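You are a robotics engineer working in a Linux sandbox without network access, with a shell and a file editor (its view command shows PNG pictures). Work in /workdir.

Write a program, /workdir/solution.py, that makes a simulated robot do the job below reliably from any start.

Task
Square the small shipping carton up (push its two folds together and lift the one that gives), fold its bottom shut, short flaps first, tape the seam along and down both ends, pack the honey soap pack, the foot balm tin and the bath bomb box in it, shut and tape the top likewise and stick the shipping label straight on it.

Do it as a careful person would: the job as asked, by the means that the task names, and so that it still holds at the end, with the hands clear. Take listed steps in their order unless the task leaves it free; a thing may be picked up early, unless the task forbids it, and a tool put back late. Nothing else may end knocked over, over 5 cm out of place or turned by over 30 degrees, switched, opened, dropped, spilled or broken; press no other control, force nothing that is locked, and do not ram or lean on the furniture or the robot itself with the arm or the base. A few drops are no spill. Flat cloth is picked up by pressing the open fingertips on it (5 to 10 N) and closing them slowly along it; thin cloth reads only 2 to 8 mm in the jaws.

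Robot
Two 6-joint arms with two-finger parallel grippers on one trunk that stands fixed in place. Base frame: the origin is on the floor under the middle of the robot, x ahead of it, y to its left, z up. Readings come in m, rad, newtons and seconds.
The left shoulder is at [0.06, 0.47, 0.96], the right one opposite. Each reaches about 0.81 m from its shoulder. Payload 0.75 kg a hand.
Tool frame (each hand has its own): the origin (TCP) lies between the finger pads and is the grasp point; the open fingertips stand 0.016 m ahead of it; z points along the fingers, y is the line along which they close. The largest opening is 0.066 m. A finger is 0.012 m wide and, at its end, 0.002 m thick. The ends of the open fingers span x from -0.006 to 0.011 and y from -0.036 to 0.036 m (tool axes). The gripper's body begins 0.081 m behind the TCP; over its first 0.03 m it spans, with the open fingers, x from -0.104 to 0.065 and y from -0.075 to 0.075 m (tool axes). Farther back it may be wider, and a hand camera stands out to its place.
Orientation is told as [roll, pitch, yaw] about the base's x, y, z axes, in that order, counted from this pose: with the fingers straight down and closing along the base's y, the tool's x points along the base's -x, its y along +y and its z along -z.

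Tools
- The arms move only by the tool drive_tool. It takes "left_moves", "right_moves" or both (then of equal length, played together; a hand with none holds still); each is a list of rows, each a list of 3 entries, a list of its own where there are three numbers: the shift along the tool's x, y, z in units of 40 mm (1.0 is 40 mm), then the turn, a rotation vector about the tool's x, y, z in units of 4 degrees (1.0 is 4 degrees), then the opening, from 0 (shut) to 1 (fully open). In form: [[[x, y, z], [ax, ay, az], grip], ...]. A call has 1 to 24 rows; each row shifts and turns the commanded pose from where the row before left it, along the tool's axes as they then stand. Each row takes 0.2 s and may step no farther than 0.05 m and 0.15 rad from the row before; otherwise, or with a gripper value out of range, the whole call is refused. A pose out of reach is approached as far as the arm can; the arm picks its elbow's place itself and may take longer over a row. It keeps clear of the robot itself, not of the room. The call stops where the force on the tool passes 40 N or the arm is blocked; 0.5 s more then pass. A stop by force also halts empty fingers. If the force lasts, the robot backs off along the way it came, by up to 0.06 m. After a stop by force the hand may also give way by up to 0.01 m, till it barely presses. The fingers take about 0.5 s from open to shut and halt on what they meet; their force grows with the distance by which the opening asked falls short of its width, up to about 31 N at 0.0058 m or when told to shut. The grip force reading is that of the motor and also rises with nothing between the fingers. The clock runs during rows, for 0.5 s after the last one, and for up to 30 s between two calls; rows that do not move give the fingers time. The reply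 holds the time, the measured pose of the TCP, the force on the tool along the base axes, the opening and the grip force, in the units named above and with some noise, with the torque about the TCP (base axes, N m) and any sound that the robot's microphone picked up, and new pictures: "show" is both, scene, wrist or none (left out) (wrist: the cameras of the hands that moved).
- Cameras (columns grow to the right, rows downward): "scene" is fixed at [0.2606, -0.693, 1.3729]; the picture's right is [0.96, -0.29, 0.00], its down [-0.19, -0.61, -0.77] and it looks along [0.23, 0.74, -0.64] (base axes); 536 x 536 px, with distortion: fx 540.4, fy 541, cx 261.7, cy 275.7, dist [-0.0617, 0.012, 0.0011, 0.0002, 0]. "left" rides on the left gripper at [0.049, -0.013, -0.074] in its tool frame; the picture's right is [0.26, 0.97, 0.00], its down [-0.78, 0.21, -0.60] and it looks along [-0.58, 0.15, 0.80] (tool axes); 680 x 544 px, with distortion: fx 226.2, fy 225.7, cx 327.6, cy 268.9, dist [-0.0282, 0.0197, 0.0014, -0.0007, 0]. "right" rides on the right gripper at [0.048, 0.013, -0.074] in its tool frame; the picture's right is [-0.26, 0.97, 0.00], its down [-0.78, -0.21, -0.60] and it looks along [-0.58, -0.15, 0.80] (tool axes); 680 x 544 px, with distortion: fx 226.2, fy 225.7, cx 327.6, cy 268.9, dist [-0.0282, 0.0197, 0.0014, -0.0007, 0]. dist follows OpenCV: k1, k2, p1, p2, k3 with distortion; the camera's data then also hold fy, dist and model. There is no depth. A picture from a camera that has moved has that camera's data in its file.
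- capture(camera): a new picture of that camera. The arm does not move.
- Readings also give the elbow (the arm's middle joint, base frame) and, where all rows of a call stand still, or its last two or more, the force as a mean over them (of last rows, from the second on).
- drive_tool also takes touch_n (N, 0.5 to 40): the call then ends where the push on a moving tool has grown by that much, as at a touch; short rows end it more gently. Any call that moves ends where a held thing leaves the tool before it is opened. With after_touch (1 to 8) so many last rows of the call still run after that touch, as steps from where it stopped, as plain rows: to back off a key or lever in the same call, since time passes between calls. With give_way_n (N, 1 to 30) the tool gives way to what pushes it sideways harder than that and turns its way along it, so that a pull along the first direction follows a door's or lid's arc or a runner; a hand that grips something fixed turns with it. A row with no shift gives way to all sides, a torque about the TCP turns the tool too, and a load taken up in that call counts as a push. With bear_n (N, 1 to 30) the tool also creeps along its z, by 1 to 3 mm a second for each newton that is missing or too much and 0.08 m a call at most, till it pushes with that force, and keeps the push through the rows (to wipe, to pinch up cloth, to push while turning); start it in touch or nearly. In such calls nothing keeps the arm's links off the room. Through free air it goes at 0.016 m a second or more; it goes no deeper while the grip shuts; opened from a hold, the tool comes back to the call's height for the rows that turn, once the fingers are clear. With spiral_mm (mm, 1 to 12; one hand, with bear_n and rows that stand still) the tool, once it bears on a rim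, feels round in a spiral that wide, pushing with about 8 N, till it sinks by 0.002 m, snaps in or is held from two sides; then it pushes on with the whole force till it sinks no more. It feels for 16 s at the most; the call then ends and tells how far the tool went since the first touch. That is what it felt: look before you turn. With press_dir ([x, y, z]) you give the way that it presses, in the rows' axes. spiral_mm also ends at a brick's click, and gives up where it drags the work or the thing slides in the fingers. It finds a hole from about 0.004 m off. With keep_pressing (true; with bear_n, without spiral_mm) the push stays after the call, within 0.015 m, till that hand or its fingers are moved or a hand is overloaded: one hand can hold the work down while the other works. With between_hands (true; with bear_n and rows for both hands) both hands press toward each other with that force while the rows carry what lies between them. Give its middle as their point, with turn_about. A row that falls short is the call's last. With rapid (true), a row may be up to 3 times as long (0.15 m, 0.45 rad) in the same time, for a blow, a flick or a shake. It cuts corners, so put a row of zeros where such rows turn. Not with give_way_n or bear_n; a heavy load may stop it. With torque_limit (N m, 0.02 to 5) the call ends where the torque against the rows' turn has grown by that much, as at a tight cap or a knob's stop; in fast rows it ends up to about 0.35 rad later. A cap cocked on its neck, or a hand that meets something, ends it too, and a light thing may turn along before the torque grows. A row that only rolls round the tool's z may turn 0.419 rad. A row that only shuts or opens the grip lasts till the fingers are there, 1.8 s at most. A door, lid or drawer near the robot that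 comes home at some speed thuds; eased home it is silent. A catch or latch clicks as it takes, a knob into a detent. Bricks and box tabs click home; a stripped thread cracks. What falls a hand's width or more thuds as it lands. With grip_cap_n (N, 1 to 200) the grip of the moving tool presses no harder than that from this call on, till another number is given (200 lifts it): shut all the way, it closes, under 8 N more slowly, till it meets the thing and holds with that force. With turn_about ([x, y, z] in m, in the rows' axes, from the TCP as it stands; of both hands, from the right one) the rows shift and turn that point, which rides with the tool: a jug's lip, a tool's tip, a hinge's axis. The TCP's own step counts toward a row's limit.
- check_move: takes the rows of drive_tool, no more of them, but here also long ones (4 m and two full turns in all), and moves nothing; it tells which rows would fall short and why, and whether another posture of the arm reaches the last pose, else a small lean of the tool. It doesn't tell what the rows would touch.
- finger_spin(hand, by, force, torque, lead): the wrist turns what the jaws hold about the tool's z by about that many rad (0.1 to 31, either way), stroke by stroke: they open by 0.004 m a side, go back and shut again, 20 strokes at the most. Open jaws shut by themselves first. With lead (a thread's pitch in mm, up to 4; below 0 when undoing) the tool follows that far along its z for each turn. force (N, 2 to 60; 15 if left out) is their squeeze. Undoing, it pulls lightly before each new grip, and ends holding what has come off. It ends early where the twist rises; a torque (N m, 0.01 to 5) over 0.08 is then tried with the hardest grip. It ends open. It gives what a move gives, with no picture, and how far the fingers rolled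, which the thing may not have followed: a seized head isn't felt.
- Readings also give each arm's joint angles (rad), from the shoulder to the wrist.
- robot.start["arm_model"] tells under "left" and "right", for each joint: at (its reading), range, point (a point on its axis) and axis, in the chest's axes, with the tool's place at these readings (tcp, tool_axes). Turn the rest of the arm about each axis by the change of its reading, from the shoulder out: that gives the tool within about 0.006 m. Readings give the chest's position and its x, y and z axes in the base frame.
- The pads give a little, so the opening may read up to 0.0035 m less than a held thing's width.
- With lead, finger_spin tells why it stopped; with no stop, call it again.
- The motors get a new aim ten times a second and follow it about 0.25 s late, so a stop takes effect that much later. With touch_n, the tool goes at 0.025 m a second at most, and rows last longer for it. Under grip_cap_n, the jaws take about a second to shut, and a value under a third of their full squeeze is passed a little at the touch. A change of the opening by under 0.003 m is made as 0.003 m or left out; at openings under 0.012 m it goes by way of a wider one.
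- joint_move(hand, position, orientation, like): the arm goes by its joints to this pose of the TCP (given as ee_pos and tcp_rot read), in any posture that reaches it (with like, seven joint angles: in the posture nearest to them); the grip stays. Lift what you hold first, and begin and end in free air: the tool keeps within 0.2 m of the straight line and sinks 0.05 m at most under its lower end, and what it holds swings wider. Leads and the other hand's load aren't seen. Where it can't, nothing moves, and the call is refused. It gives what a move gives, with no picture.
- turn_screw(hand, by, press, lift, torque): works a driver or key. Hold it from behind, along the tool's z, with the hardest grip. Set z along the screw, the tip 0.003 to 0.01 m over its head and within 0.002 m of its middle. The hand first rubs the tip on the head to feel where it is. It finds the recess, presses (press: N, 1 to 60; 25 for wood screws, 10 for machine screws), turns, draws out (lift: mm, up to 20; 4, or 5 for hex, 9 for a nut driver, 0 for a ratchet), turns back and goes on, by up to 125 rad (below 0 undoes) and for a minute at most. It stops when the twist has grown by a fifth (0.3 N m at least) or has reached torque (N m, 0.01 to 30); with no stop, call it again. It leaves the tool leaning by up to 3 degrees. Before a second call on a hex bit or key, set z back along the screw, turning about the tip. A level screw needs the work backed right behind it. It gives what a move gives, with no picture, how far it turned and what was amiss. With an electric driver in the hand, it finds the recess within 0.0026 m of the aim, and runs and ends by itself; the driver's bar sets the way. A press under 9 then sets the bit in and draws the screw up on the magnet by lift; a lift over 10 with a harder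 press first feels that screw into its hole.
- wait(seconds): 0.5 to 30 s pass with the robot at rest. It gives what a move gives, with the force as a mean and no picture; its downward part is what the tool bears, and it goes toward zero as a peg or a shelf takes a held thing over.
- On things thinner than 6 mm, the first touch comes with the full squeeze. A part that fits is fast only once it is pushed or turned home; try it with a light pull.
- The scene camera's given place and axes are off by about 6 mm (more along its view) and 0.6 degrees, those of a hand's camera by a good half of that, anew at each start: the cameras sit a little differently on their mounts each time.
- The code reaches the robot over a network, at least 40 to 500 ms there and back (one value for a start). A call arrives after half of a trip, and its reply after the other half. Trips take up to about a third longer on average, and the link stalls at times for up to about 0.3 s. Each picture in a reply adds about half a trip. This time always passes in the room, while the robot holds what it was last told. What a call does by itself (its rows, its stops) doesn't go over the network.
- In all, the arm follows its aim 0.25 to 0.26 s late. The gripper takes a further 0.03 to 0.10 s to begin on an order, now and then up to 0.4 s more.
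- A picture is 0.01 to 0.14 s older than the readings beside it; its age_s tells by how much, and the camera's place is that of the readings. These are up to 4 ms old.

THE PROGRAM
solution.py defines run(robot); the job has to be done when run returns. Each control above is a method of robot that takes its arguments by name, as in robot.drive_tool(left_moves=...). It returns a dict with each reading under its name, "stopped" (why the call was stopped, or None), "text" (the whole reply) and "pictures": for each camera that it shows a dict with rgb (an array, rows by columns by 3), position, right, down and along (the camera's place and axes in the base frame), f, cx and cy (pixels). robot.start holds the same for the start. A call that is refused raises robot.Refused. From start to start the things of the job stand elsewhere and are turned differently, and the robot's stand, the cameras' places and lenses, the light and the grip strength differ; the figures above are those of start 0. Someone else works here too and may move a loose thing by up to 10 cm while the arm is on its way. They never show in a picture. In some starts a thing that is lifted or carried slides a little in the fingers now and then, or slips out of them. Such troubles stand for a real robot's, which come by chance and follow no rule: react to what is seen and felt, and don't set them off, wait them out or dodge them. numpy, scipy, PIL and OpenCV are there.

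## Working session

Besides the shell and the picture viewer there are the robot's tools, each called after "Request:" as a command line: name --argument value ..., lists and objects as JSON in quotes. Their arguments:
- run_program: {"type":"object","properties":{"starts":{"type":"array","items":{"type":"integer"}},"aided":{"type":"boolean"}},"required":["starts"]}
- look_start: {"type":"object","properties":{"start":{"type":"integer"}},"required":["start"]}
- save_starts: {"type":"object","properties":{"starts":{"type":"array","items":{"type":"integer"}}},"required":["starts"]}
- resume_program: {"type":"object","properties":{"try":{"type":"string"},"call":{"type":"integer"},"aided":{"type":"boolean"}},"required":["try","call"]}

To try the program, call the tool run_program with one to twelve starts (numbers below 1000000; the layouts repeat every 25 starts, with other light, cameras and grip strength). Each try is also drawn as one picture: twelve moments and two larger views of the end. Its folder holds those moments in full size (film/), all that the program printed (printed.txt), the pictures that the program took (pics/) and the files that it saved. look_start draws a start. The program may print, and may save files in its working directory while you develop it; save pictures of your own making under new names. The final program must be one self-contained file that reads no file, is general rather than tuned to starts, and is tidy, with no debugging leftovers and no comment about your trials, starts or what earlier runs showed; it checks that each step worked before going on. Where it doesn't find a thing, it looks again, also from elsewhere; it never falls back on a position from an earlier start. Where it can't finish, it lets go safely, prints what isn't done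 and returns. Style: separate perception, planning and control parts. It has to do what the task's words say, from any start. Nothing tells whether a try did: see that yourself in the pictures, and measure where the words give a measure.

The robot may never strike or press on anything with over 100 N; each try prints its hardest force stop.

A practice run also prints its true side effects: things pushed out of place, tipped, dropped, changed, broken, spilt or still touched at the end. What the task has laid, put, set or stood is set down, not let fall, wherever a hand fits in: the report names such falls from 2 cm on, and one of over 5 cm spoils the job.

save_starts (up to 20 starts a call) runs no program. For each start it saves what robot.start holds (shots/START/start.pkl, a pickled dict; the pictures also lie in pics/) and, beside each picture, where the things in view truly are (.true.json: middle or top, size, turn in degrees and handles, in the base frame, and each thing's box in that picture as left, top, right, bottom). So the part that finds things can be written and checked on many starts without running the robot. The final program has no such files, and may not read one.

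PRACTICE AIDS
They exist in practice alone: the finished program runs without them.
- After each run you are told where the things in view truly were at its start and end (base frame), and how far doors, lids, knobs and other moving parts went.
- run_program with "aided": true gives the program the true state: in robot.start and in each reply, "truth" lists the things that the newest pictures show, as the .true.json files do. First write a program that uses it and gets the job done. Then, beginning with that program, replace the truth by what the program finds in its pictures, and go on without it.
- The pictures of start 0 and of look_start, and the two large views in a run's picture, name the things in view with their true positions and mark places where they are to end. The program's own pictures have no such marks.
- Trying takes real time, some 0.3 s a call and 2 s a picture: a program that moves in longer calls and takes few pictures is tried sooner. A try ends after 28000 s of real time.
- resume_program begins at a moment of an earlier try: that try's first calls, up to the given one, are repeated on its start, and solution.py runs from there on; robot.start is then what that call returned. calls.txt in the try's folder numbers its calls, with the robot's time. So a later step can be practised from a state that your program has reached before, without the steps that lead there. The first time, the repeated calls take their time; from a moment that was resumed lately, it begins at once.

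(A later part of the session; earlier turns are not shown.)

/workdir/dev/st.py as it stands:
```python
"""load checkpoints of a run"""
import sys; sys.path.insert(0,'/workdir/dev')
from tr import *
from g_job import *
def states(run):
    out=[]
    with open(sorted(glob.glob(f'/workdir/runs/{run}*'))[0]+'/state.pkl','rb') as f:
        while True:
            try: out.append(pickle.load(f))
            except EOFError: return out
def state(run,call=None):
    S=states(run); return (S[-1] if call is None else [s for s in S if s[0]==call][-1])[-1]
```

View /workdir/runs/072_start0/film.png

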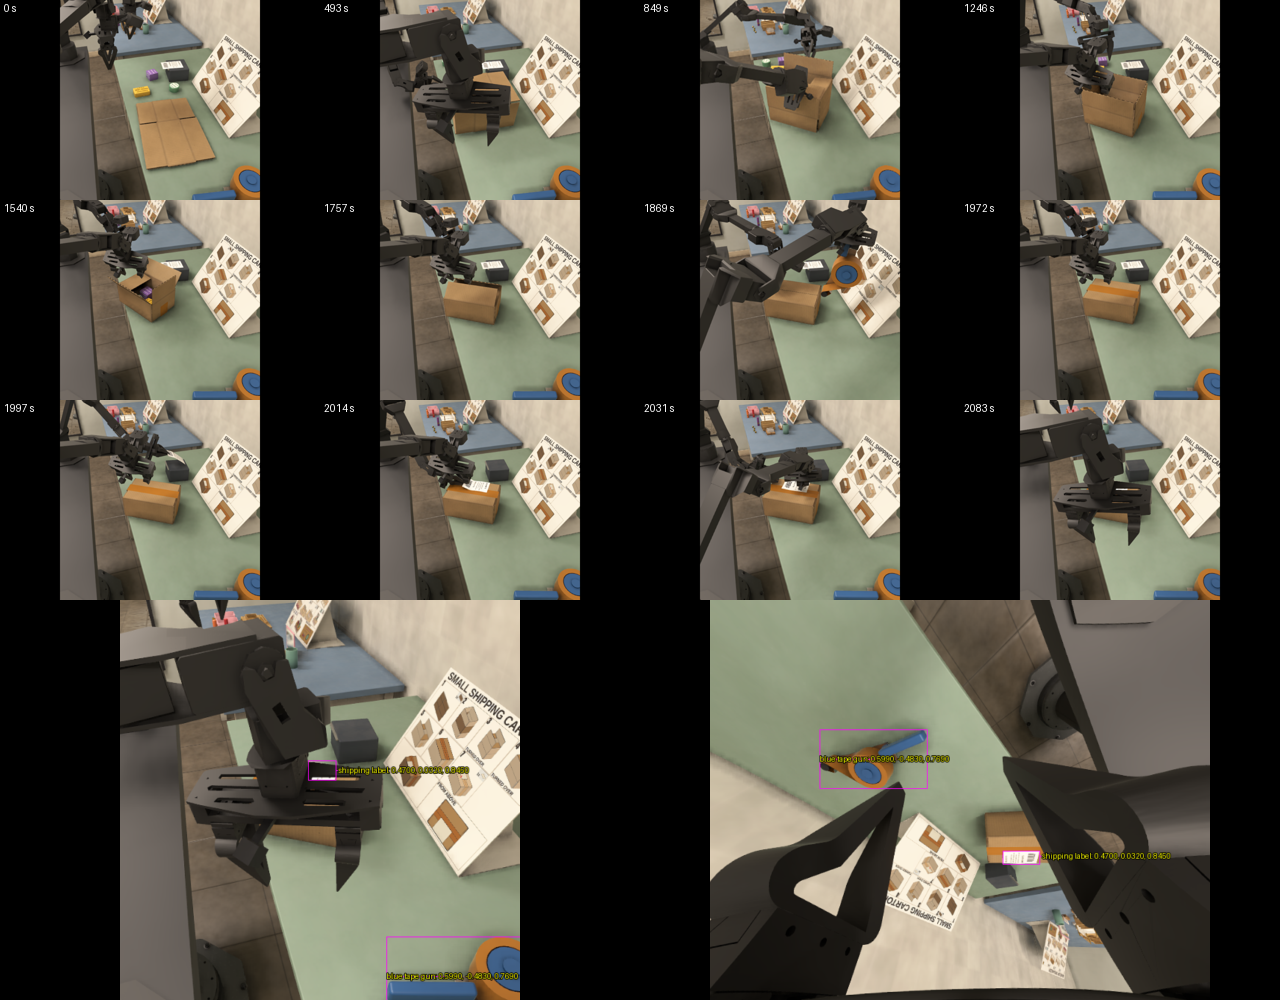

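```bash
cd /workdir && grep -A1 "^1[67]:[0-9:]*$" /tmp/mon.txt | grep -v "^--" | paste - - | awk '{print $1,$4}' | tr '\n' ' '; echo; for s in 0 2 4 5 12 13 18; do echo "--- $s"; grep "^==\|FAILED\|STOP" runs/072_start$s/log.txt | cut -c1-190 | sed 's/^== \([0-9]*\) [a-z ]*#/== \1 #/' | awk '/^==/{printf "%s %s %s %s| ",$2,$3,$4,$5; next}{print ""; print}'; echo; done
```

```text
16:19:59 398 16:21:59 451 16:23:59 1675 16:25:59 3552 16:32:29 3727 16:34:33 3900 16:41:54 2943 16:43:54 2946 16:45:54 2947 16:47:54 2532 16:49:54 2534 16:51:54 2538 16:53:55 2538 16:55:55 2538 16:57:55 2542 16:59:55 2549 17:01:55 2550 17:03:55 2554 17:05:55 2553 17:07:55 2118 17:09:55 2122 17:11:55 2118 17:13:55 2120 17:15:55 2125 17:17:55 2125 17:19:55 2123 17:21:55 2124 17:23:55 2127 17:25:55 2127 17:27:55 2126 17:29:55 2124 17:31:55 2121 17:33:55 1714 17:35:55 1388 17:37:55 1100 17:39:55 702 17:41:56 691 17:43:56 691 17:45:56 694 17:47:56 684 17:49:56 353 
--- 0
0 #0 t0 cpu0| 1 #65 t91 cpu45| 
!! FAILED the left hand does not hold what it should check_grip:164 < take:157 < move_good:172 < park:194 < clear_table:203 #103
2 #187 t333 cpu92| 3 #273 t480 cpu110| 4 #298 t524 cpu113| 5 #455 t753 cpu123| 
      STOP stopped in row 2 (right hand): the held thing left the tool; the commanded pose is now the #537 left[506 7 917] F[-1 3 2] right[411 -100 913] F[-2 -2 3]

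!! FAILED a move was stopped: stopped in row 2 (right hand): the held thing left the tool; the commanded pose is now the measured one take:121 < follow:144 < follow:61 < crease:92 < fold_lon
6 #617 t977 cpu133| 7 #708 t1147 cpu140| 8 #743 t1208 cpu143| 9 #908 t1467 cpu155| 10 #1004 t1613 cpu159| 11 #1097 t1757 cpu169| 12 #1219 t1971 cpu183| 13 #1299 t2078 cpu184| end #1301 t2083 cpu184| 
--- 2
0 #0 t0 cpu0| 1 #65 t98 cpu43| 2 #144 t260 cpu84| 3 #278 t494 cpu102| 4 #305 t544 cpu105| 5 #459 t790 cpu116| 6 #556 t948 cpu124| 7 #659 t1142 cpu134| 8 #692 t1207 cpu137| 9 #858 t1500 cpu149| 10 #956 t1664 cpu154| 11 #1050 t1822 cpu161| 12 #1139 t1994 cpu167| 13 #1255 t2171 cpu171| end #1257 t2177 cpu171| 
--- 4
0 #0 t0 cpu0| 1 #65 t88 cpu43| 2 #170 t282 cpu85| 3 #255 t419 cpu98| 4 #306 t503 cpu109| 5 #500 t776 cpu128| 6 #595 t911 cpu136| 
!! FAILED the work is out of reach make_way:128 < sight_gun:160 < tape:192 #618

      STOP stopped in row 24 (right hand): the held thing left the tool; the commanded pose is now th #623 left[418 -12 1166] F[-1 1 -2] right[502 -616 1033] F[-2 1 -1]

!! FAILED a move was stopped: stopped in row 24 (right hand): the held thing left the tool; the commanded pose is now the measured one take:121 < follow:144 < follow:61 < glide:208 < swing:2
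end #623 t970 cpu140| 
--- 5
0 #0 t0 cpu0| 1 #65 t100 cpu17| 
!! FAILED the left hand does not hold what it should check_grip:164 < take:157 < move_good:172 < park:194 < clear_table:203 #102
2 #212 t388 cpu83| 
!! FAILED the carton does not stay open square_up:30 #588
3 #744 t1305 cpu175| 4 #796 t1430 cpu212| 5 #963 t1706 cpu226| 6 #1054 t1864 cpu234| 
!! FAILED the tape does not lie on the seam tape:216 #1169
7 #1301 t2338 cpu260| 8 #1336 t2409 cpu263| 9 #1498 t2694 cpu275| 
--- 12
0 #0 t0 cpu0| 1 #65 t97 cpu43| 2 #149 t269 cpu81| 
      STOP stopped in row 5 (right hand): the force on the tool passed its limit at 40 N (the reading #242 left[431 -32 759] F[3 -3 3] right[331 -425 754] F[0 2 1]

!! FAILED a move was stopped: stopped in row 5 (right hand): the force on the tool passed its limit at 40 N (the readings are from after the stop); the commanded pose is now the measured one
3 #321 t559 cpu103| 4 #350 t614 cpu106| 5 #501 t853 cpu118| 6 #592 t998 cpu126| 7 #695 t1190 cpu137| 8 #726 t1254 cpu140| 9 #895 t1542 cpu151| 10 #992 t1706 cpu157| 11 #1093 t1877 cpu167| 
      STOP stopped in row 7 (right hand): the held thing left the tool; the commanded pose is now the #1182 left[462 55 886] F[0 -0 -1] right[433 -578 899] F[1 1 1]

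!! FAILED a move was stopped: stopped in row 7 (right hand): the held thing left the tool; the commanded pose is now the measured one take:121 < follow:144 < follow:61 < return_gun:148 < tap

      STOP stopped in row 16 (right hand): the force on the tool passed its limit at 46 N (the readin #1190 left[474 73 936] F[-1 -0 -0] right[442 -580 811] F[1 -0 3]

!! FAILED a move was stopped: stopped in row 16 (right hand): the force on the tool passed its limit at 46 N (the readings are from after the stop); the commanded pose is now the measured on
end #1190 t2056 cpu174| 
--- 13
0 #0 t0 cpu0| 1 #65 t96 cpu16| 2 #142 t310 cpu94| 
!! FAILED the work is out of reach make_way:128 < ready:137 < ready:102 < bring:245 < square_up:24 #142

!! FAILED the work is out of reach make_way:128 < ready:137 < ready:102 < bring:245 < square_up:24 #155
end #155 t341 cpu110| 
--- 18
0 #0 t0 cpu0| 1 #65 t92 cpu17| 2 #147 t265 cpu71| 3 #352 t599 cpu104| 4 #378 t641 cpu107| 5 #525 t864 cpu122| 6 #626 t1014 cpu129| 7 #730 t1198 cpu140| 8 #793 t1303 cpu146| 9 #969 t1591 cpu158| 10 #1071 t1760 cpu164| 11 #1170 t1906 cpu173| 12 #1274 t2085 cpu181| 13 #1387 t2240 cpu185| end #1389 t2246 cpu185| 
```

```bash
cd /workdir && cat dev/lg.sh; for s in 0 5; do echo "--- $s"; sed -n '/^== 0/,/^== 2/p' runs/072_start$s/log.txt | cut -c1-170 | head -42; done
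```

```text
#!/bin/sh
# lg.sh run [from] : log with the peek lines joined and shortened
sed -n "/${2:-restored\\|== 0}/,\$p" /workdir/runs/$1*/log.txt | sed -e ':a;N;$!ba;s/\n         */ | /g' | sed -e 's/true fold//; s/ tilt 90//; s/fold_long_flaps/long/; s/fold_short_flaps/short/; s/^  *//; s/-0\b/0/g' | cut -c1-${3:-220}
--- 0
== 0 find the things #0 t0 cpu0
   carton [475 -143 747] az-96.3 [1 2 0 1 1] err[-6 -1 1]~2 true fold 2.0 [0 0 -0 0] [0 ? ? 0] yaw -96.0 tilt 0
   label [620 241 815] -8 err[-5 -2 0] yaw -98.0 tilt 0
   honey soa [416 128 754] -0 err[-6 -0 0] yaw -180.0 tilt 0
   bath bomb [509 258 761] 9 err[-5 -0 0] yaw 99.0 tilt 0
   foot balm [587 110 755] 9 err[-6 -1 -1] yaw -70.0 tilt 0
   tape gun [588 -475 768] -11
   edge 0.32 leaflet [767 -63 740] offsets [ 0.7  0.2  0.2 -1.3  0.8  4.1  0.4 -0.1 -0.1 -1.4  3.2  2.6] seal [440 -20] -75 pack [420 50] -60
== 1 make room #65 t91 cpu45
  confirm #73 t159 bath bomb [509 257 761] 9 err[-5 -1 0] yaw 99.0 tilt 0 agree 0.69 0s
  ready for take #76 left room 12 to [495 425 763] 174
    take:155 #77 L[509 256 783] lag[-0 1 0] a0.3 w66.0 F[1 -0 1]
    take:156 #78 L[509 257 782] lag[0 1 1] a0.3 w51.3 F[-1 0 3]
    move_good:174 #79 L[495 424 843] lag[-0 1 0] a0.1 w51.3 F[3 -1 -2]
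    move_good:177 #80 L[494 424 785] lag[1 1 -0] a0.5 w51.3 F[0 -1 0]
    let_go:167 #81 L[495 424 784] lag[0 1 1] a0.4 w59.1 F[1 -0 -0]
    move_good:179 #82 L[495 424 864] lag[-0 1 -1] a0.3 w59.1 F[1 1 -1]
  locate #91 t186 bath bomb [494 425 761] 174 err[-4 -1 0] yaw 84.0 tilt 0 agree 0.94 0s
  confirm #99 t196 honey soa [415 127 754] -0 err[-7 -1 0] yaw -180.0 tilt 0 agree 0.88 0s
  ready for take #101 left room 12 to [445 350 756] 163
    take:155 #102 L[415 127 768] lag[0 0 0] a0.7 w66.0 F[1 -0 1]
    take:156 #103 L[414 127 767] lag[1 -0 2] a0.7 w0.0 F[-0 1 1]
!! FAILED the left hand does not hold what it should check_grip:164 < take:157 < move_good:172 < park:194 < clear_table:203 #103
    let_go:167 #104 L[414 128 766] lag[1 -0 3] a0.6 w20.1 F[0 -1 1]
    free_hands:290 #105 L[415 127 828] lag[-2 0 -3] a0.1 w20.1 F[0 0 -2]
    let_go:167 #106 R[312 -451 1083] lag[1 -0 1] a0.3 w66.0 F[2 0 0]
    free_hands:290 #107 R[309 -452 1141] lag[-0 1 2] a0.1 w66.0 F[-1 -1 -1]
  locate #115 t219 carton [475 -144 747] az-96.2 [1 2 1 2 2] err[-7 -1 0]~2 true fold 2.0 [0 0 -0 0] [? 0 -0 0] yaw -96.0 tilt 0 agree 0.97 1s
  confirm #121 t226 None  0s
     expected honey soa [415 127 754] -0 err[-69 37 0] yaw -179.0 tilt 0
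  locate #129 t234 honey soa [478 88 754] 2 err[-6 -2 0] yaw -179.0 tilt 0 agree 0.95 0s
  confirm #138 t245 honey soa [478 88 754] 1 err[-6 -2 0] yaw -179.0 tilt 0 agree 0.95 0s
  ready for take #141 left room 6 to [445 350 756] 163
    take:155 #142 L[478 90 767] lag[-0 -1 1] a0.5 w65.7 F[0 0 1]
    take:156 #143 L[478 89 768] lag[-0 -1 1] a0.3 w49.2 F[-1 1 2]
    move_good:174 #144 L[447 349 828] lag[-2 1 -0] a0.5 w49.2 F[2 -1 -2]
    move_good:177 #147 L[444 350 770] lag[1 -0 0] a0.4 w49.2 F[-0 -1 -0]
    let_go:167 #148 L[443 350 768] lag[2 -0 2] a0.6 w55.2 F[-1 -0 -0]
    move_good:179 #149 L[444 351 849] lag[1 -1 -1] a0.6 w55.2 F[-0 0 -1]
  locate #157 t275 honey soa [444 351 754] 163 err[-5 -0 0] yaw 163.0 tilt 0 agree 0.95 0s
  confirm #168 t296 foot balm [586 110 755] 9 err[-7 -1 -1] yaw -70.0 tilt 0 agree 0.77 0s
  ready for take #171 left room 5 to [395 450 758] -63
--- 5
== 0 find the things #0 t0 cpu0
   carton [395 -324 746] az-110.0 [1 2 -1 -0 1] err[4 -0 -0]~2 true fold 2.0 [0 0 ? 0] [0 0 ? 0] yaw -110.0 tilt 0
   honey soa [488 -77 754] -1 err[4 1 0] yaw -1.0 tilt 0
   bath bomb [361 -31 761] 17 err[4 1 0] yaw 17.0 tilt 0
   label [575 48 815] -17 err[3 1 0] yaw -107.0 tilt 0
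   foot balm [422 123 755] 3 err[4 1 -1] yaw -98.0 tilt 0
   tape gun [459 -630 768] -1
   edge 0.23 leaflet [738 -422 740] offsets [-0.1 -0.1 -0.2  0.6 -1.1 -0.3 -1.5  0.  -0.2  4.9  0.2 -2.4] seal [390 -20] -50 pack [365 15] -45
== 1 make room #65 t100 cpu17
  confirm #71 t119 foot balm [422 123 755] 3 err[4 1 -1] yaw -98.0 tilt 0 agree 0.80 0s
  ready for take #73 left room 12 to [495 350 758] 165
    take:155 #74 L[421 123 774] lag[0 0 -2] a0.1 w65.9 F[0 -1 1]
    take:156 #75 L[420 124 772] lag[1 -1 -1] a0.4 w53.2 F[-0 0 6]
    move_good:174 #76 L[498 350 832] lag[-3 0 0] a0.5 w53.2 F[2 -1 -2]
    move_good:177 #79 L[494 351 774] lag[1 -1 -0] a0.3 w53.2 F[-0 -1 -0]
    let_go:167 #80 L[494 351 773] lag[1 -1 1] a0.3 w60.2 F[1 -0 0]
    move_good:179 #81 L[496 350 852] lag[-1 -0 0] a0.3 w60.2 F[0 0 -1]
  locate #89 t185 foot balm [495 351 755] 179 err[3 2 -1] yaw -86.0 tilt 0 agree 0.75 1s
  confirm #98 t200 bath bomb [361 -30 761] 16 err[4 2 0] yaw 17.0 tilt 0 agree 0.89 0s
  ready for take #100 left room 12 to [595 350 763] 167
    take:155 #101 L[364 -31 783] lag[-3 1 -0] a0.2 w65.9 F[0 -1 0]
    take:156 #102 L[363 -30 779] lag[-2 0 4] a0.1 w0.0 F[1 -1 1]
!! FAILED the left hand does not hold what it should check_grip:164 < take:157 < move_good:172 < park:194 < clear_table:203 #102
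    let_go:167 #103 L[364 -30 779] lag[-2 -1 4] a0.3 w20.0 F[-0 1 1]
    free_hands:290 #104 L[364 -30 840] lag[-1 0 -1] a0.5 w20.0 F[2 -1 -1]
    let_go:167 #105 R[321 -443 1086] lag[1 2 0] a0.5 w65.9 F[0 0 0]
    free_hands:290 #106 R[315 -447 1145] lag[1 1 -0] a0.3 w65.9 F[-1 1 -1]
  locate #114 t226 carton [395 -323 746] az-110.1 [0 1 -1 -0 2] err[4 1 -1]~2 true fold 2.0 [0 0 -0 0] [0 0 ? 0] yaw -110.0 tilt 0 agree 0.96 1s
  confirm #122 t237 None  0s
     expected bath bomb [361 -30 761] 16 err[-56 -36 0] yaw 19.0 tilt 0
  locate #130 t248 bath bomb [421 7 761] 19 err[4 1 0] yaw 19.0 tilt 0 agree 0.91 0s
  confirm #138 t258 bath bomb [421 7 761] 19 err[4 1 0] yaw 19.0 tilt 0 agree 0.87 0s
  ready for take #141 left room 11 to [595 350 763] 167
    take:155 #142 L[421 7 781] lag[0 -0 2] a0.1 w65.6 F[0 -1 1]
    take:156 #143 L[420 7 781] lag[1 -1 3] a0.1 w51.3 F[-2 1 4]
    move_good:174 #144 L[593 353 843] lag[2 -3 -0] a0.5 w51.3 F[-4 1 -0]
    move_good:177 #147 L[596 349 785] lag[-1 1 -0] a0.4 w51.3 F[0 -0 1]
    let_go:167 #148 L[596 349 784] lag[-1 1 1] a0.4 w59.1 F[1 -0 1]
    move_good:179 #149 L[595 349 863] lag[-0 1 0] a0.5 w59.1 F[1 -1 -2]
  locate #157 t294 bath bomb [597 349 761] 167 err[4 2 0] yaw -13.0 tilt 0 agree 0.94 0s
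  confirm #163 t303 honey soa [487 -76 754] -1 err[3 2 0] yaw -1.0 tilt 0 agree 0.89 0s
  ready for take #164 right room 12 to [370 50 756] -54
```

```bash
cd /workdir && sh dev/lg.sh 072_start13 "== 0" 170 | grep -v "move_good\|let_go\|take:"; echo ------; sh dev/lg.sh 072_start4 "== 6" 200
```

```text
== 0 find the things #0 t0 cpu0
carton [418 -237 748] az-101.2 [1 1 -1 0 1] err[-3 -5 1]~1  2.0 [0 0 ? 0] [0 0 ? 0] yaw ? tilt ?
honey soa [394 265 754] -21 err[-1 -4 0] yaw -20.0 tilt 0
bath bomb [482 56 761] -50 err[-3 -5 0] yaw 40.0 tilt 0
label [533 208 815] -4 err[-2 -4 0] yaw -93.0 tilt 0
foot balm [380 35 755] -3 err[-3 -4 -1] yaw 147.0 tilt 0
tape gun [464 -530 769] 8
edge 0.27 leaflet [659 -203 740] offsets [0.   0.1  0.3  1.4 -1.   1.6  0.7  0.   0.2 -3.1  1.5 -1.8] seal [415 -20] -55 pack [380 25] -60
== 1 make room #65 t96 cpu16
confirm #71 t114 honey soa [394 266 754] -21 err[-1 -3 0] yaw -20.0 tilt 0 agree 0.91 0s
ready for take #73 left room 12 to [495 425 756] 174
locate #89 t163 honey soa [499 426 754] 174 err[1 -4 0] yaw -6.0 tilt 0 agree 0.94 0s
confirm #99 t213 bath bomb [482 57 761] -50 err[-3 -4 0] yaw 40.0 tilt 0 agree 0.81 0s
ready for take #102 left room 1 to [395 400 763] -102
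locate #117 t249 bath bomb [394 402 761] -101 err[-1 -3 0] yaw 169.0 tilt 0 agree 0.92 0s
confirm #125 t273 foot balm [380 35 755] -3 err[-3 -4 -1] yaw 147.0 tilt 0 agree 0.82 0s
ready for take #128 left room 11 to [470 325 758] 161
locate #142 t310 foot balm [470 326 756] 163 err[-2 -4 0] yaw 160.0 tilt 0 agree 0.82 0s
== 2 square the carton up #142 t310 cpu94
!! FAILED the work is out of reach make_way:128 < ready:137 < ready:102 < bring:245 < square_up:24 #142
free_hands:290 #144 L[345 371 997] lag[-1 0 1] a0.5 w66.1 F[-1 0 0]
free_hands:290 #146 R[460 112 909] lag[0 -1 -1] a0.6 w66.1 F[4 4 -2]
locate #155 t341 carton [418 -238 746] az-101.0 [0 1 0 -1 2] err[-3 -5 0]~3  2.0 [0 0 0 0] [0 0 ? 0] yaw -101.0 tilt 0 agree 0.92 0s
!! FAILED the work is out of reach make_way:128 < ready:137 < ready:102 < bring:245 < square_up:24 #155
== end #155 t341 cpu110
------
== 6 tape the seam of the bottom #595 t911 cpu136
confirm #601 t920 tape gun [551 -601 769] 4 err[-3 -5 0] yaw 5.0 tilt 0 agree 0.89 0s
ready for fetch_gun #602 right room 12 
fetch_gun:135 #603 R[500 -623 762] lag[0 -1 0] a0.3 w46.4 F[0 0 0]
fetch_gun:136 #604 R[499 -623 761] lag[0 -1 1] a0.3 w22.0 F[1 -2 6]
fetch_gun:139 #605 R[499 -623 840] lag[0 0 1] a0.5 w22.0 F[1 0 -6]
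fetch_gun:141 #606 R[499 -625 1024] lag[0 1 -2] a0.4 w22.0 F[1 -1 -5]
gun_in_view #618 t949 tape gun [605 -219 1111] 76 err[1 -9 -4] yaw 76.0 tilt 100 agree 0.65 3s
!! FAILED the work is out of reach make_way:128 < sight_gun:160 < tape:192 #618
let_go:167 #619 L[436 -35 1124] lag[1 2 1] a0.2 w65.9 F[0 1 0]
free_hands:290 #620 L[420 -15 1169] lag[0 0 0] a0.2 w65.9 F[0 0 -1]
free_hands:290 #621 R[584 -229 1222] lag[-1 0 1] a0.3 w22.0 F[-4 0 -6]
STOP stopped in row 24 (right hand): the held thing left the tool; the commanded pose is now th #623 left[418 -12 1166] F[-1 1 -2] right[502 -616 1033] F[-2 1 -1]
!! FAILED a move was stopped: stopped in row 24 (right hand): the held thing left the tool; the commanded pose is now the measured one take:121 < follow:144 < follow:61 < glide:208 < swing:200 < trave
== end #623 t970 cpu140
```

View /workdir/runs/072_start13/film.png

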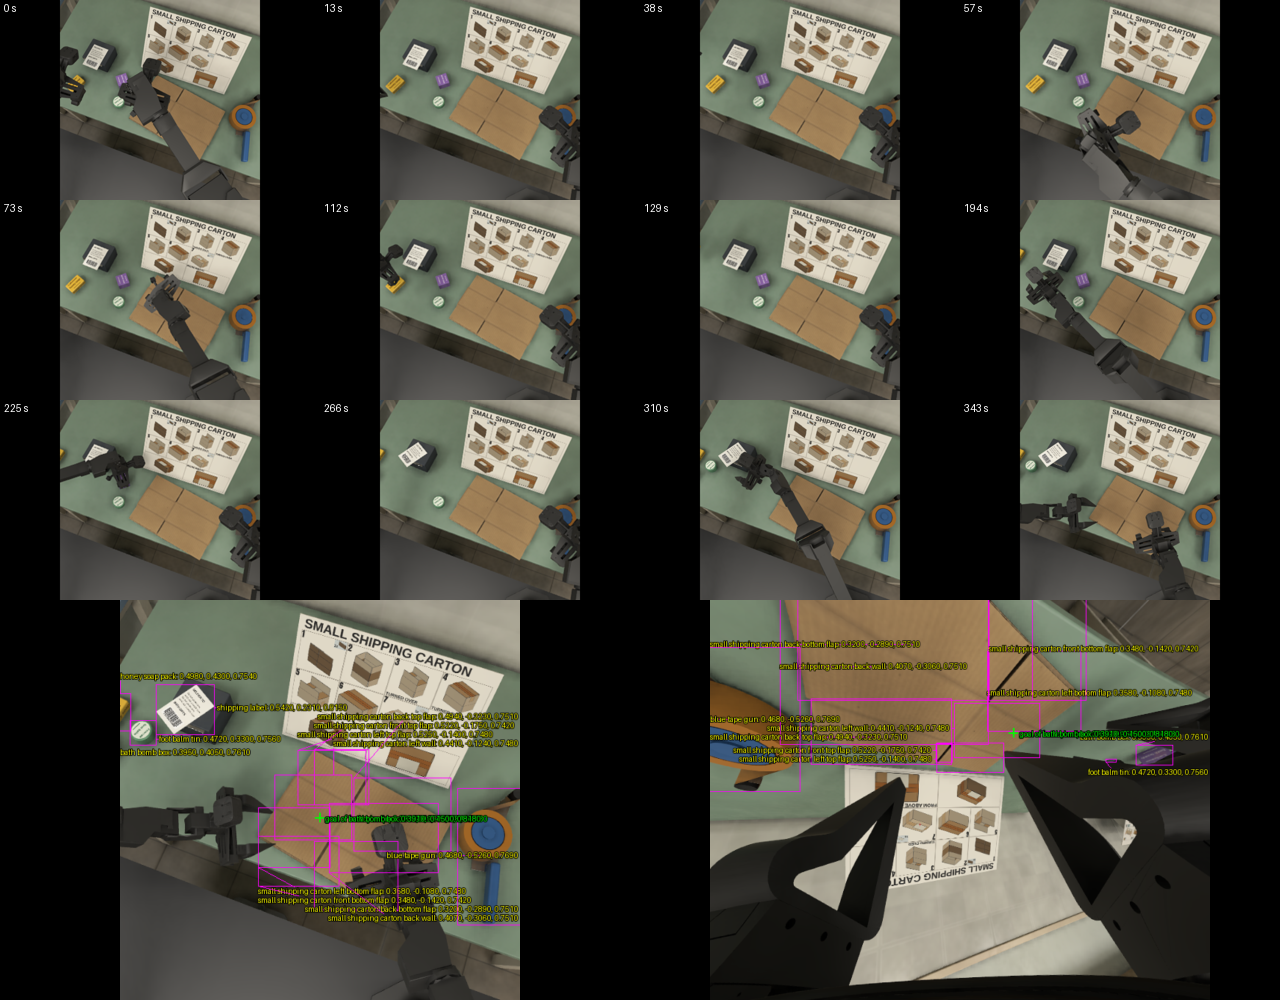

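```bash
cd /workdir && sh dev/lg.sh 072_start12 "== 11" 200 | grep -v "heard" ; grep -n "" runs/072_start12/calls.txt | sed -n '1176,1184p' | cut -c1-250; ls runs/072_start12/film runs/072_start4/film; cat src/b_things.py | sed -n 1,245p
```

```text
== 11 tape the seam of the top #1093 t1877 cpu167
confirm #1101 t1889 tape gun [484 -553 769] 4 err[1 2 0] yaw 4.0 tilt 0 agree 0.75 0s
ready for fetch_gun #1102 right room 12 
fetch_gun:135 #1103 R[430 -577 762] lag[1 1 0] a0.5 w45.9 F[0 0 1]
fetch_gun:136 #1104 R[431 -576 762] lag[0 0 0] a0.5 w21.8 F[-2 -1 5]
fetch_gun:139 #1105 R[431 -576 840] lag[1 0 2] a0.5 w21.8 F[0 0 -5]
fetch_gun:141 #1106 R[431 -576 1023] lag[1 1 -1] a0.6 w21.8 F[0 -1 -6]
gun_in_view #1118 t1919 tape gun [548 -166 1037] -162 err[-5 -4 -1] yaw -169.0 tilt 85 agree 0.67 2s
gun_in_view #1129 t1936 tape gun [557 -154 1042] 123 err[-2 0 -2] yaw 123.0 tilt 93 agree 0.54 2s
confirm #1135 t1944 carton [403 -18 790] az-34.4 [89 52 53 92 96] err[-3 2 -2]~1  90.7 [54 53 96 96] [? 90 90 90] yaw -34.0 agree 0.97 0s
ready for tape #1137 left room 12 
tape:194 #1138 L[346 19 865] lag[0 2 -7] a0.7 w30.3 F[0 0 7]
press [0 0 0] #1139 L[346 20 858] lag[0 2 0] a0.6 w30.3 F[2 -4 14]
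locate #1143 t1956 carton [404 -17 790] az-34.4 [89 90 90 90 90] err[-2 3 -2]~0  90.7 [91 91 96 96] [? 90 90 ?] yaw -34.0 agree 0.96 0s
set_roller:171 #1144 R[578 -123 969] lag[-1 0 1] a0.3 w21.8 F[0 1 -3]
press [-18 12 0] #1149 R[559 -109 973] lag[0 -2 -3] a2.5 w22.1 F[7 -2 -4]
roller in hand [169 22 103] | [-2 2 -2]~1  90.7 [91 91 96 96] [? ? 90 ?] yaw -34.0 tape gun [571 -128 913] 144 err[3 -6 5] yaw 120.0 tilt 94
roll_end:184 #1151 R[558 -107 1031] lag[1 -3 -1] a2.1 w22.4 F[4 -2 -6]
set_roller:171 #1152 R[528 -89 1059] lag[1 -1 -5] a0.1 w21.8 F[3 1 -2]
press [0 0 3] #1154 R[527 -91 1057] lag[2 1 0] a0.5 w21.8 F[-1 0 -2]
roller in hand [176 21 108] | [-2 2 -2]~0  90.7 [91 91 96 96] [? ? 90 ?] yaw -34.0 tape gun [540 -113 991] 151 err[5 -8 -1] yaw 130.0 tilt 92
tape:200 #1156 R[476 -54 1061] lag[-3 2 -1] a0.7 w21.8 F[3 2 4]
tape:202 #1157 L[333 30 941] lag[0 0 0] a0.3 w66.0 F[1 -2 0]
tape:205 #1163 L[447 44 840] lag[-2 -2 1] a0.3 w44.9 F[0 1 2]
press [0 0 0] #1164 L[448 44 840] lag[-2 -2 1] a0.3 w45.9 F[1 0 10]
tape:208 #1165 R[402 -3 1064] lag[-1 1 -3] a0.1 w21.8 F[2 1 4]
tape:208 #1166 R[358 30 1065] lag[-4 1 -4] a0.3 w21.8 F[-1 -2 5]
tape:208 #1167 R[309 61 1060] lag[1 -2 2] a0.3 w21.8 F[0 0 2]
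set_roller:171 #1168 R[170 154 973] lag[1 1 5] a0.9 w21.8 F[0 -1 -3]
press [24 -16 0] #1173 R[197 139 983] lag[-2 -1 -5] a2.4 w22.4 F[-5 6 -4]
roller in hand [164 31 101] | [-2 2 -2]~1  90.7 [90 91 96 96] [? ? 90 ?] yaw -34.0 tape gun [233 101 966] -34 err[-13 5 13] yaw -35.0 tilt 88
roll_end:184 #1175 R[200 139 920] lag[-5 0 -2] a1.0 w22.8 F[-6 4 -1]
tape:210 #1176 R[252 100 1077] lag[-1 0 0] a0.2 w22.1 F[0 0 -6]
tape:211 #1177 L[458 60 881] lag[-2 -1 0] a0.3 w44.9 F[0 0 -2]
STOP stopped in row 7 (right hand): the held thing left the tool; the commanded pose is now the #1182 left[462 55 886] F[0 0 -1] right[433 -578 899] F[1 1 1]
!! FAILED a move was stopped: stopped in row 7 (right hand): the held thing left the tool; the commanded pose is now the measured one take:121 < follow:144 < follow:61 < return_gun:148 < tape:213 #118
let_go:167 #1183 L[460 60 885] lag[-3 -1 -5] a0.7 w64.9 F[2 -1 0]
free_hands:290 #1184 L[472 78 930] lag[-1 -1 7] a0.7 w64.9 F[1 0 0]
free_hands:290 #1185 R[438 -577 972] lag[-4 2 -15] a2.8 w0.0 F[0 0 0]
return_gun:148 #1189 R[432 -576 894] lag[-1 1 -2] a0.4 w0.0 F[0 0 2]
STOP stopped in row 16 (right hand): the force on the tool passed its limit at 46 N (the readin #1190 left[474 73 936] F[-1 0 0] right[442 -580 811] F[1 0 3]
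!! FAILED a move was stopped: stopped in row 16 (right hand): the force on the tool passed its limit at 46 N (the readings are from after the stop); the commanded pose is now the measured one take:121
== end #1190 t2056 cpu174
1176:1176 2027.6 s drive_tool
1177:1177 2029.6 s drive_tool
1178:1178 2031.5 s joint_move
1179:1179 2035.2 s joint_move
1180:1180 2036.5 s drive_tool
1181:1181 2037.9 s drive_tool
1182:1182 2040.2 s drive_tool
1183:1183 2042.2 s drive_tool
1184:1184 2043.9 s drive_tool
runs/072_start12/film:
00_0s.png
01_264s.png
02_560s.png
03_909s.png
04_1095s.png
05_1319s.png
06_1455s.png
07_1706s.png
08_1771s.png
09_1920s.png
10_1957s.png
11_2056s.png

runs/072_start4/film:
00_0s.png
01_42s.png
02_94s.png
03_223s.png
04_309s.png
05_419s.png
06_503s.png
07_571s.png
08_657s.png
09_776s.png
10_873s.png
11_970s.png
from a_geo import *

# ======================================================================
# The things of the job, as groups of blocks
# ======================================================================

TABLE = 0.74
CARD = 0.0035
LENGTH, WIDTH, FLAP = 0.22, 0.15, 0.076
RIGHT, LEFT, FAR, NEAR = range(4)
LEVEL, BENT, SPLAYED = 81, 35, -38
HINGE_HEIGHT = np.array([0.0505, 0.0505, 0.047, 0.047])
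CORNER_SIGNS = np.array(list(itertools.product((-1.0, 1.0), repeat=3)))
BLOCK_EDGES = np.array([(a, a + bit) for a in range(8) for bit in (1, 2, 4) if not a & bit])


def block(centre, *halves):
    """The eight corners of a block with these half edges."""
    return centre + CORNER_SIGNS @ np.array(halves)


def box(x, y, z):
    """A block between these limits, given in mm."""
    low, high = np.array([x, y, z]).T / 1000
    return block((low + high) / 2, *np.diag(high - low) / 2)


def drum(x, y, radius, z):
    """An upright cylinder made of blocks, given in mm."""
    side = radius * np.tan(np.pi / 16)
    return [box((-radius, radius), (-side, side), z) @ about_z(k * np.pi / 8) + np.array([x, y, 0]) / 1000
            for k in range(8)]


class Thing:
    """A rigid thing with its place p and axes R."""

    def __init__(self, name, colours, shape, symmetry=360):
        self.name, self.colours, self.shape, self.symmetry = name, colours, np.array(shape), symmetry
        self.p, self.R = np.zeros(3), np.eye(3)
        self.step_axes = np.eye(3)

    def blocks(self):
        return self.p + self.shape @ self.R.T

    def bulk(self):
        """The space that the thing takes, which may be more than its coloured parts."""
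        return self.p + GUN_BULK @ self.R.T if self.name == GUN.name else self.blocks()

    def at(self, p, R=None):
        twin = copy.copy(self)
        twin.p, twin.R = np.array(p, float), self.R if R is None else R
        return twin

    def moved(self, step):
        return self.at(self.p + self.step_axes @ step[:3], turn(self.step_axes @ step[3:6]) @ self.R)

    def resting(self, level=TABLE):
        return self.at(self.p + (level - self.bulk()[..., 2].min()) * Z)

    def carried(self, start, end):
        """The thing after the hand that holds it has gone from one pose to another."""
        pose = Pose(self.p, self.R).carried(start, end)
        return self.at(pose.p, pose.R)

    @property
    def middle(self):
        return self.p

    @property
    def top(self):
        return self.blocks()[..., 2].max()

    def centred(self, place, R=None):
        """The thing with its middle above a place of the table."""
        twin = self.at(self.p, R)
        return twin.at(twin.p + np.append(place[:2] - twin.middle[:2], 0))


class Carton(Thing):
    """Four walls and eight flaps. Its x runs along the seam, its z toward the flaps that are worked on.

    The angles, in degrees, are the fold between the right and the near wall (90: square), the upper
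    flaps and the lower flaps (0: in line with their wall, 90: shut).
    """

    def __init__(self):
        super().__init__("carton", ("card", "tape"), [], 180)
        self.angles = np.array([2.0] + [0.0] * 8)

    def bent(self, index, value):
        twin = copy.copy(self)
        twin.angles = self.angles.copy()
        twin.angles[index] = value
        return twin

    def folded(self, side, angle):
        return self.bent(1 + np.asarray(side), angle)

    def flap(self, side):
        return self.angles[1 + np.asarray(side)]

    def moved(self, step):
        return super().moved(step).bent(slice(None), self.angles + step[6:] / DEG)

    @property
    def fold(self):
        return self.angles[0]

    @property
    def flat(self):
        return self.fold < 10

    @property
    def shut(self):
        return self.angles[1:5].min() > BENT

    @property
    def across(self):
        return self.R @ heading(self.fold)

    @property
    def middle(self):
        return self.p + WIDTH / 2 * self.across

    def wall(self, side):
        """The middle of a wall's inner face, the wall's direction and its outward normal."""
        seam, across = self.R[:, 0], self.across
        place, along = ((-WIDTH * across, seam), (WIDTH * across, -seam),
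                        (LENGTH * seam, across), (-LENGTH * seam, -across))[side]
        return self.middle + place / 2, along, cross(along, self.R[:, 2])

    def hinge(self, side):
        """The middle of an upper flap's hinge, the hinge's direction and the wall's outward normal."""
        place, along, out = self.wall(side)
        return place + out * CARD / 2 + HINGE_HEIGHT[side] * self.R[:, 2], along, out

    def flap_axes(self, side, angle):
        """The direction from an upper flap's hinge to its edge, and the normal of its outer face."""
        out, up, a = self.wall(side)[2], self.R[:, 2], angle * DEG
        return np.cos(a) * up - np.sin(a) * out, np.sin(a) * up + np.cos(a) * out

    def blocks(self):
        found = np.empty((3, 4, 8, 3))
        for side in range(4):
            place, along, out = self.wall(side)
            place, half = place + out * CARD / 2, (LENGTH if side < FAR else WIDTH) / 2
            found[0, side] = block(place, along * half, self.R[:, 2] * HINGE_HEIGHT[side], out * CARD / 2)
            for row, up in ((1, self.R[:, 2]), (2, -self.R[:, 2])):
                a = self.angles[4 * row - 3 + side] * DEG
                way = np.cos(a) * up - np.sin(a) * out
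                found[row, side] = block(place + HINGE_HEIGHT[side] * up + way * FLAP / 2, along * (half - CARD),
                                         way * FLAP / 2, cross(along, way) * CARD / 2)
        return found.reshape(12, 8, 3)

    def lying(self, place, azimuth):
        """The carton on its right wall, with the seam along an azimuth."""
        seam = heading(azimuth)
        return self.centred(place, np.stack([seam, Z, cross(seam, Z)], 1)).resting()

    def standing(self, place, azimuth):
        return self.centred(place, about_z(azimuth * DEG)).resting()

    def upended(self):
        """The square carton that lies on its worked flaps, told with the other flaps as the upper ones."""
        other = Carton().bent(slice(None), np.concatenate([[90], self.angles[5:], self.angles[1:5]]))
        return other.standing(self.middle, wrap(self.azimuth + 50, 180) - 50)

    def placed(self, place, azimuth):
        return self.centred(place, about_z((azimuth - self.azimuth) * DEG) @ self.R)

    @property
    def azimuth(self):
        return azimuth_of(self.R[:, 0])


def seam_point(carton, along=0.0, across=0.0, up=0.0):
    """A point counted from the middle of the shut flaps' outer face."""
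    return carton.middle + carton.R @ np.array([along, across, HINGE_HEIGHT[RIGHT] + CARD / 2 + up])


SOAP = Thing("honey soap pack", ("yellow",), [box((-39, 39), (-24, 24), (-14, 13))], 180)
BOMB = Thing("bath bomb box", ("purple",), [box((-26, 26), (-26, 26), (-21, 21))], 90)
TIN = Thing("foot balm tin", ("green", "white"), drum(0, 0, 26.5, (-15.5, 15.5)), 0)
GOODS = (SOAP, TIN, BOMB)
GOODS_NAMES = [good.name for good in GOODS]

# The label's x runs from its free end into the feeder.
LABEL = Thing("label", ("white",), [box((-57, 57), (-38, 38), (-0.1, 0.1))], 180)
LABEL_LEVEL = TABLE + 0.075
FEEDER = Thing("feeder", (), [box((-33, 85), (-60, 60), (-75, 0)), box((-57, 57), (-38, 38), (-1, 1))])

# The tape gun's origin is in its roller; x runs from the handle to the nose, y toward the tape roll.
HANDLE = box((-295, -168), (22, 42), (-14, 14))
STRIP = block(np.array([-0.036, 0.0385, 0.0]), 0.056 * heading(120), 0.0005 * heading(30), 0.024 * Z)
ROLL = Thing("tape gun", ("tape",), drum(0, 0, 52.5, (-24, 24)), 0)
ROLL_IN_GUN = np.array([-0.107, 0.059, 0.0])
GUN = Thing("tape gun", ("blue", "tape"), [HANDLE, *(ROLL.shape + ROLL_IN_GUN)])
GUN_FROM_AHEAD = Thing(GUN.name, GUN.colours, [*GUN.shape, STRIP, *drum(0, 0, 12, (-24, 24))])
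GUN_BULK = np.array([HANDLE, box((-55, 12), (-12, 30), (-29, 29)), box((-175, -55), (-5, 112), (-29, 26))])

LEAFLET = Thing("leaflet", ("white", "card", "tape"),
                [block(np.array([0, 0, 0.1325]), 0.21 * Y, np.array([0.07, 0, 0.1325]), np.array([0.001, 0, -0.0005]))], 0)

# The robot: a hand's body in tool axes, and the trunk with the arms' pedestals.
HAND_BODY = np.array([box((-22, 22), (-75, 75), (-90, -65)), box((40, 65), (-25, 25), (-88, -60)),
                      box((-108, -60), (-22, 22), (-125, -78)), box((-60, 40), (-20, 20), (-120, -80)),
                      box((-35, 35), (-35, 35), (-230, -90))])
TRUNK = np.array([box((-200, 172), (-600, 600), (790, 835)), box((-60, 150), (380, 560), (835, 1000)),
                  box((-60, 150), (-560, -380), (835, 1000))])
TABLE_TOP = np.array([box((0, 2000), (-2000, 2000), (0, 1000 * TABLE))])
FINGER = np.array([box((-28, 28), (0, 22), (-65, -30)), box((-19, 19), (0, 13), (-30, -5)),
                   box((-9, 11), (0, 6), (-5, 16))])
NOTHING = np.zeros((0, 8, 3))


def finger_blocks(pose, tips=True):
    finger = (FINGER if tips else FINGER[:2]) + pose.width / 2 * Y
    return pose.p + np.concatenate([finger, finger * (1, -1, 1)]) @ pose.R.T


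def body_blocks(linkage, q):
    """The hand's body and the forearm."""
    points, lines, p, R = linkage.chain(q)
    forearm = block((points[2] + points[3]) / 2, (points[3] - points[2]) * 0.55, 0.035 * lines[1],
                    0.035 * cross(lines[1], lines[3]))
    return np.concatenate([p + HAND_BODY @ R.T, forearm[None]])


def arm_blocks(linkage, q, width):
    return np.concatenate([body_blocks(linkage, q), finger_blocks(linkage.forward(q).but(width=width))])


def clearance(these, those, enough=0.05):
    """The least gap between two groups of blocks, below zero where they overlap."""
    rough = np.maximum(these.min(1)[:, None] - those.max(1), those.min(1) - these.max(1)[:, None]).max(2)
    i, j = np.nonzero(rough < enough)
    if not len(i):
        return enough
    a, b = these[i], those[j]
    edges = np.concatenate([a[:, (4, 2, 1)] - a[:, :1], b[:, (4, 2, 1)] - b[:, :1]], 1)
    normals = np.cross(*(edges[:, k] for k in np.triu_indices(6, 1)))
    apart = np.abs(normals @ (a.mean(1) - b.mean(1))[..., None])[..., 0] - np.abs(normals @ edges.swapaxes(1, 2)).sum(2) / 2
    apart = (apart - 1e-12) / (np.linalg.norm(normals, axis=2) + 1e-12)
    return min(enough, np.maximum(apart.max(1), rough[i, j]).min())
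```

```bash
cd /workdir && ls runs/072_start12/pics | grep png | tail -22 | tr '\n' ' '; ls runs/072_start4/pics | grep png | tail -8| tr '\n' ' '; cat dev/lk.py; cat dev/tr.py; for s in 0 2 4 5 12 18; do echo $s; grep -h "gun_in_view\|roller in hand\|fetch_gun:141" runs/072_start$s/log.txt | cut -c1-120; done
```

```text
878_right.png 884_scene.png 885_left.png 886_right.png 903_scene.png 904_left.png 905_right.png 913_scene.png 914_left.png 915_right.png 930_scene.png 931_left.png 932_right.png 941_scene.png 942_left.png 943_right.png 977_scene.png 978_left.png 979_right.png 990_scene.png 991_left.png 992_right.png 628_left.png 629_right.png 633_scene.png 634_left.png 635_right.png 650_scene.png 651_left.png 652_right.png """looks of a run: load(run) -> list of dict(name,call,args,views(),truth,result)"""
import sys; sys.path.insert(0,'/workdir/dev')
from st import *
from PIL import Image
import os,re
def load(run):
    d=sorted(glob.glob(f'/workdir/runs/{run}*'))[0]+'/'; out=[]
    with open(d+'looks.pkl','rb') as f:
        while True:
            try: name,n,args,vs,errors,T,r=pickle.load(f)
            except EOFError: break
            out.append(dict(name=name,call=n,args=args,vs=vs,errors=errors,truth=T,result=r,dir=d))
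    order=sorted({v[2] for o in out for v in o['vs']})
    files=sorted(glob.glob(d+'pics/*.png'),key=lambda p:int(os.path.basename(p).split('_')[0]))
    caps=[int(l.split()[0]) for l in open(d+'calls.txt') if l.split()[-1]=='capture']
    files=files[-len(caps):] if len(files)>=len(caps) else files
    m=dict(zip(caps[-len(files):],files))
    for o in out: o['files']=[m.get(v[2]) for v in o['vs']]
    return out
def views(o):
    rig=Rig(); rig.errors=o['errors']; V=[]
    for (cam,q,call,hue,*known),f in zip(o['vs'],o['files']):
        assert cam in f,(cam,f)
        j=json.load(open(f[:-4]+'.json')); j=j.get('camera',j) if isinstance(j.get('camera'),dict) else j
        j['rgb']=np.array(Image.open(f).convert('RGB')); v=rig.place(View(cam,j,q,hue)); v.rgb=j['rgb']; v.known=known[0] if known else {}; V.append(v)
    return V
def at(L,call): return [o for o in L if o['call']==call][-1]
"""truth helpers for the new src"""
import sys,pickle,json,glob,time; sys.path.insert(0,'/workdir/src'); sys.path.insert(0,'/workdir/dev')
import numpy as np
np.set_printoptions(precision=3,suppress=True,linewidth=200)
def truth(lst): return {t['name'].replace('small shipping carton','C'):t for t in lst or []}
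def overlay(view,things,rgb=None,k=1):
    import cv2
    from c_see import Outline
    im=np.clip(np.exp(view.logs)-4,0,255).astype(np.uint8) if rgb is None else rgb.copy()
    im=cv2.resize(im,None,fx=k,fy=k)
    for t in things:
        for u in Outline(view,t,t.blocks(),0.004).pixels: cv2.circle(im,tuple(np.round((u+0.5)*k-0.5).astype(int).tolist()),0 if k<1.5 else 1,(255,0,0),-1)
    return im
def sheet(ims,cols,w=450,path='/tmp/a.png'):
    import cv2
    from PIL import Image
    ims=[cv2.resize(i,(w,int(i.shape[0]*w/i.shape[1])),interpolation=cv2.INTER_AREA) for i in ims]; h=max(i.shape[0] for i in ims)
    W=np.zeros((h*((len(ims)+cols-1)//cols),w*cols,3),np.uint8)
    for n,i in enumerate(ims): W[h*(n//cols):h*(n//cols)+i.shape[0],w*(n%cols):w*(n%cols+1)]=i
    Image.fromarray(W).save(path)
0
    fetch_gun:141 #630 R[530 -483 1022] lag[1 1 -1] a0.3 w21.6 F[-0 -0 -6]
  gun_in_view #642 t1022 tape gun [599 -197 1114] 177 err[-8 -7 -1] yaw 173.0 tilt 87 agree 0.65 3s
    roller in hand [167 20 106]
    roller in hand [169 19 107]
    roller in hand [154 32 98]
    fetch_gun:141 #1139 R[532 -484 1021] lag[0 -1 0] a0.2 w21.6 F[-0 0 -6]
  gun_in_view #1150 t1847 tape gun [597 -146 1035] 167 err[-9 -7 -2] yaw 150.0 tilt 90 agree 0.62 2s
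    roller in hand [164 20 115]
    roller in hand [165 20 116]
    roller in hand [154 29 109]
2
    fetch_gun:141 #569 R[426 -578 1023] lag[0 1 -1] a0.3 w21.8 F[1 0 -5]
  gun_in_view #580 t989 tape gun [568 -259 1121] -161 err[-4 -6 -0] yaw -165.0 tilt 82 agree 0.67 3s
  gun_in_view #590 t1006 tape gun [574 -246 1115] 122 err[0 -2 -1] yaw 120.0 tilt 93 agree 0.52 3s
    roller in hand [167 21 96]
    roller in hand [171 20 99]
    roller in hand [160 30 93]
    fetch_gun:141 #1063 R[429 -582 1023] lag[1 1 -0] a0.3 w21.8 F[0 0 -5]
  gun_in_view #1074 t1864 tape gun [559 -94 1046] -173 err[-2 -6 -3] yaw 169.0 tilt 89 agree 0.56 2s
    roller in hand [162 20 108]
    roller in hand [166 20 111]
    roller in hand [151 32 102]
4
    fetch_gun:141 #606 R[499 -625 1024] lag[0 1 -2] a0.4 w22.0 F[1 -1 -5]
  gun_in_view #618 t949 tape gun [605 -219 1111] 76 err[1 -9 -4] yaw 76.0 tilt 100 agree 0.65 3s
5
    fetch_gun:141 #1067 R[404 -648 1021] lag[0 0 1] a0.4 w21.6 F[0 -1 -5]
  gun_in_view #1079 t1908 tape gun [507 -268 1111] 86 err[1 -3 -1] yaw 82.0 tilt 98 agree 0.49 3s
  gun_in_view #1090 t1926 tape gun [503 -272 1111] 151 err[-2 -7 -2] yaw 127.0 tilt 91 agree 0.47 3s
    roller in hand [148 15 131]
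    roller in hand [151 15 134]
    roller in hand [135 28 123]
    fetch_gun:141 #1208 R[411 -647 1024] lag[0 -0 -3] a0.7 w21.6 F[-0 -0 -5]
  gun_in_view #1219 t2168 tape gun [504 -264 1111] 91 err[1 -4 -1] yaw 85.0 tilt 98 agree 0.51 3s
  gun_in_view #1230 t2186 tape gun [504 -266 1115] 137 err[0 -5 -2] yaw 116.0 tilt 93 agree 0.41 3s
    roller in hand [149 18 129]
    roller in hand [151 17 131]
    roller in hand [136 31 120]
12
    fetch_gun:141 #605 R[427 -575 1023] lag[0 1 -1] a0.3 w21.8 F[1 -0 -5]
  gun_in_view #617 t1041 tape gun [570 -195 1119] -163 err[-7 -5 -1] yaw -173.0 tilt 85 agree 0.59 3s
  gun_in_view #627 t1057 tape gun [578 -184 1113] 129 err[-2 -0 -2] yaw 123.0 tilt 93 agree 0.53 3s
    roller in hand [169 20 100]
    roller in hand [172 19 102]
    roller in hand [158 31 95]
    fetch_gun:141 #1106 R[431 -576 1023] lag[1 1 -1] a0.6 w21.8 F[0 -1 -6]
  gun_in_view #1118 t1919 tape gun [548 -166 1037] -162 err[-5 -4 -1] yaw -169.0 tilt 85 agree 0.67 2s
  gun_in_view #1129 t1936 tape gun [557 -154 1042] 123 err[-2 -0 -2] yaw 123.0 tilt 93 agree 0.54 2s
    roller in hand [169 22 103]
    roller in hand [176 21 108]
    roller in hand [164 31 101]
18
    fetch_gun:141 #639 R[441 -642 1022] lag[-0 2 -0] a0.4 w21.7 F[-0 0 -5]
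  gun_in_view #651 t1053 tape gun [545 -255 1112] 80 err[-0 -1 -5] yaw 75.0 tilt 99 agree 0.57 3s
  gun_in_view #662 t1070 tape gun [541 -256 1113] 137 err[2 1 -4] yaw 121.0 tilt 92 agree 0.55 3s
    roller in hand [143 20 139]
    roller in hand [145 20 141]
    roller in hand [136 29 132]
    fetch_gun:141 #1183 R[449 -638 1023] lag[-1 -0 -2] a0.6 w21.7 F[1 -1 -5]
  gun_in_view #1195 t1945 tape gun [522 -243 1040] 81 err[-2 -2 -4] yaw 75.0 tilt 98 agree 0.60 2s
  gun_in_view #1204 t1958 tape gun [519 -247 1039] 143 err[-4 -6 -4] yaw 118.0 tilt 92 agree 0.58 2s
    roller in hand [149 16 132]
    roller in hand [149 16 132]
    roller in hand [135 29 121]
```

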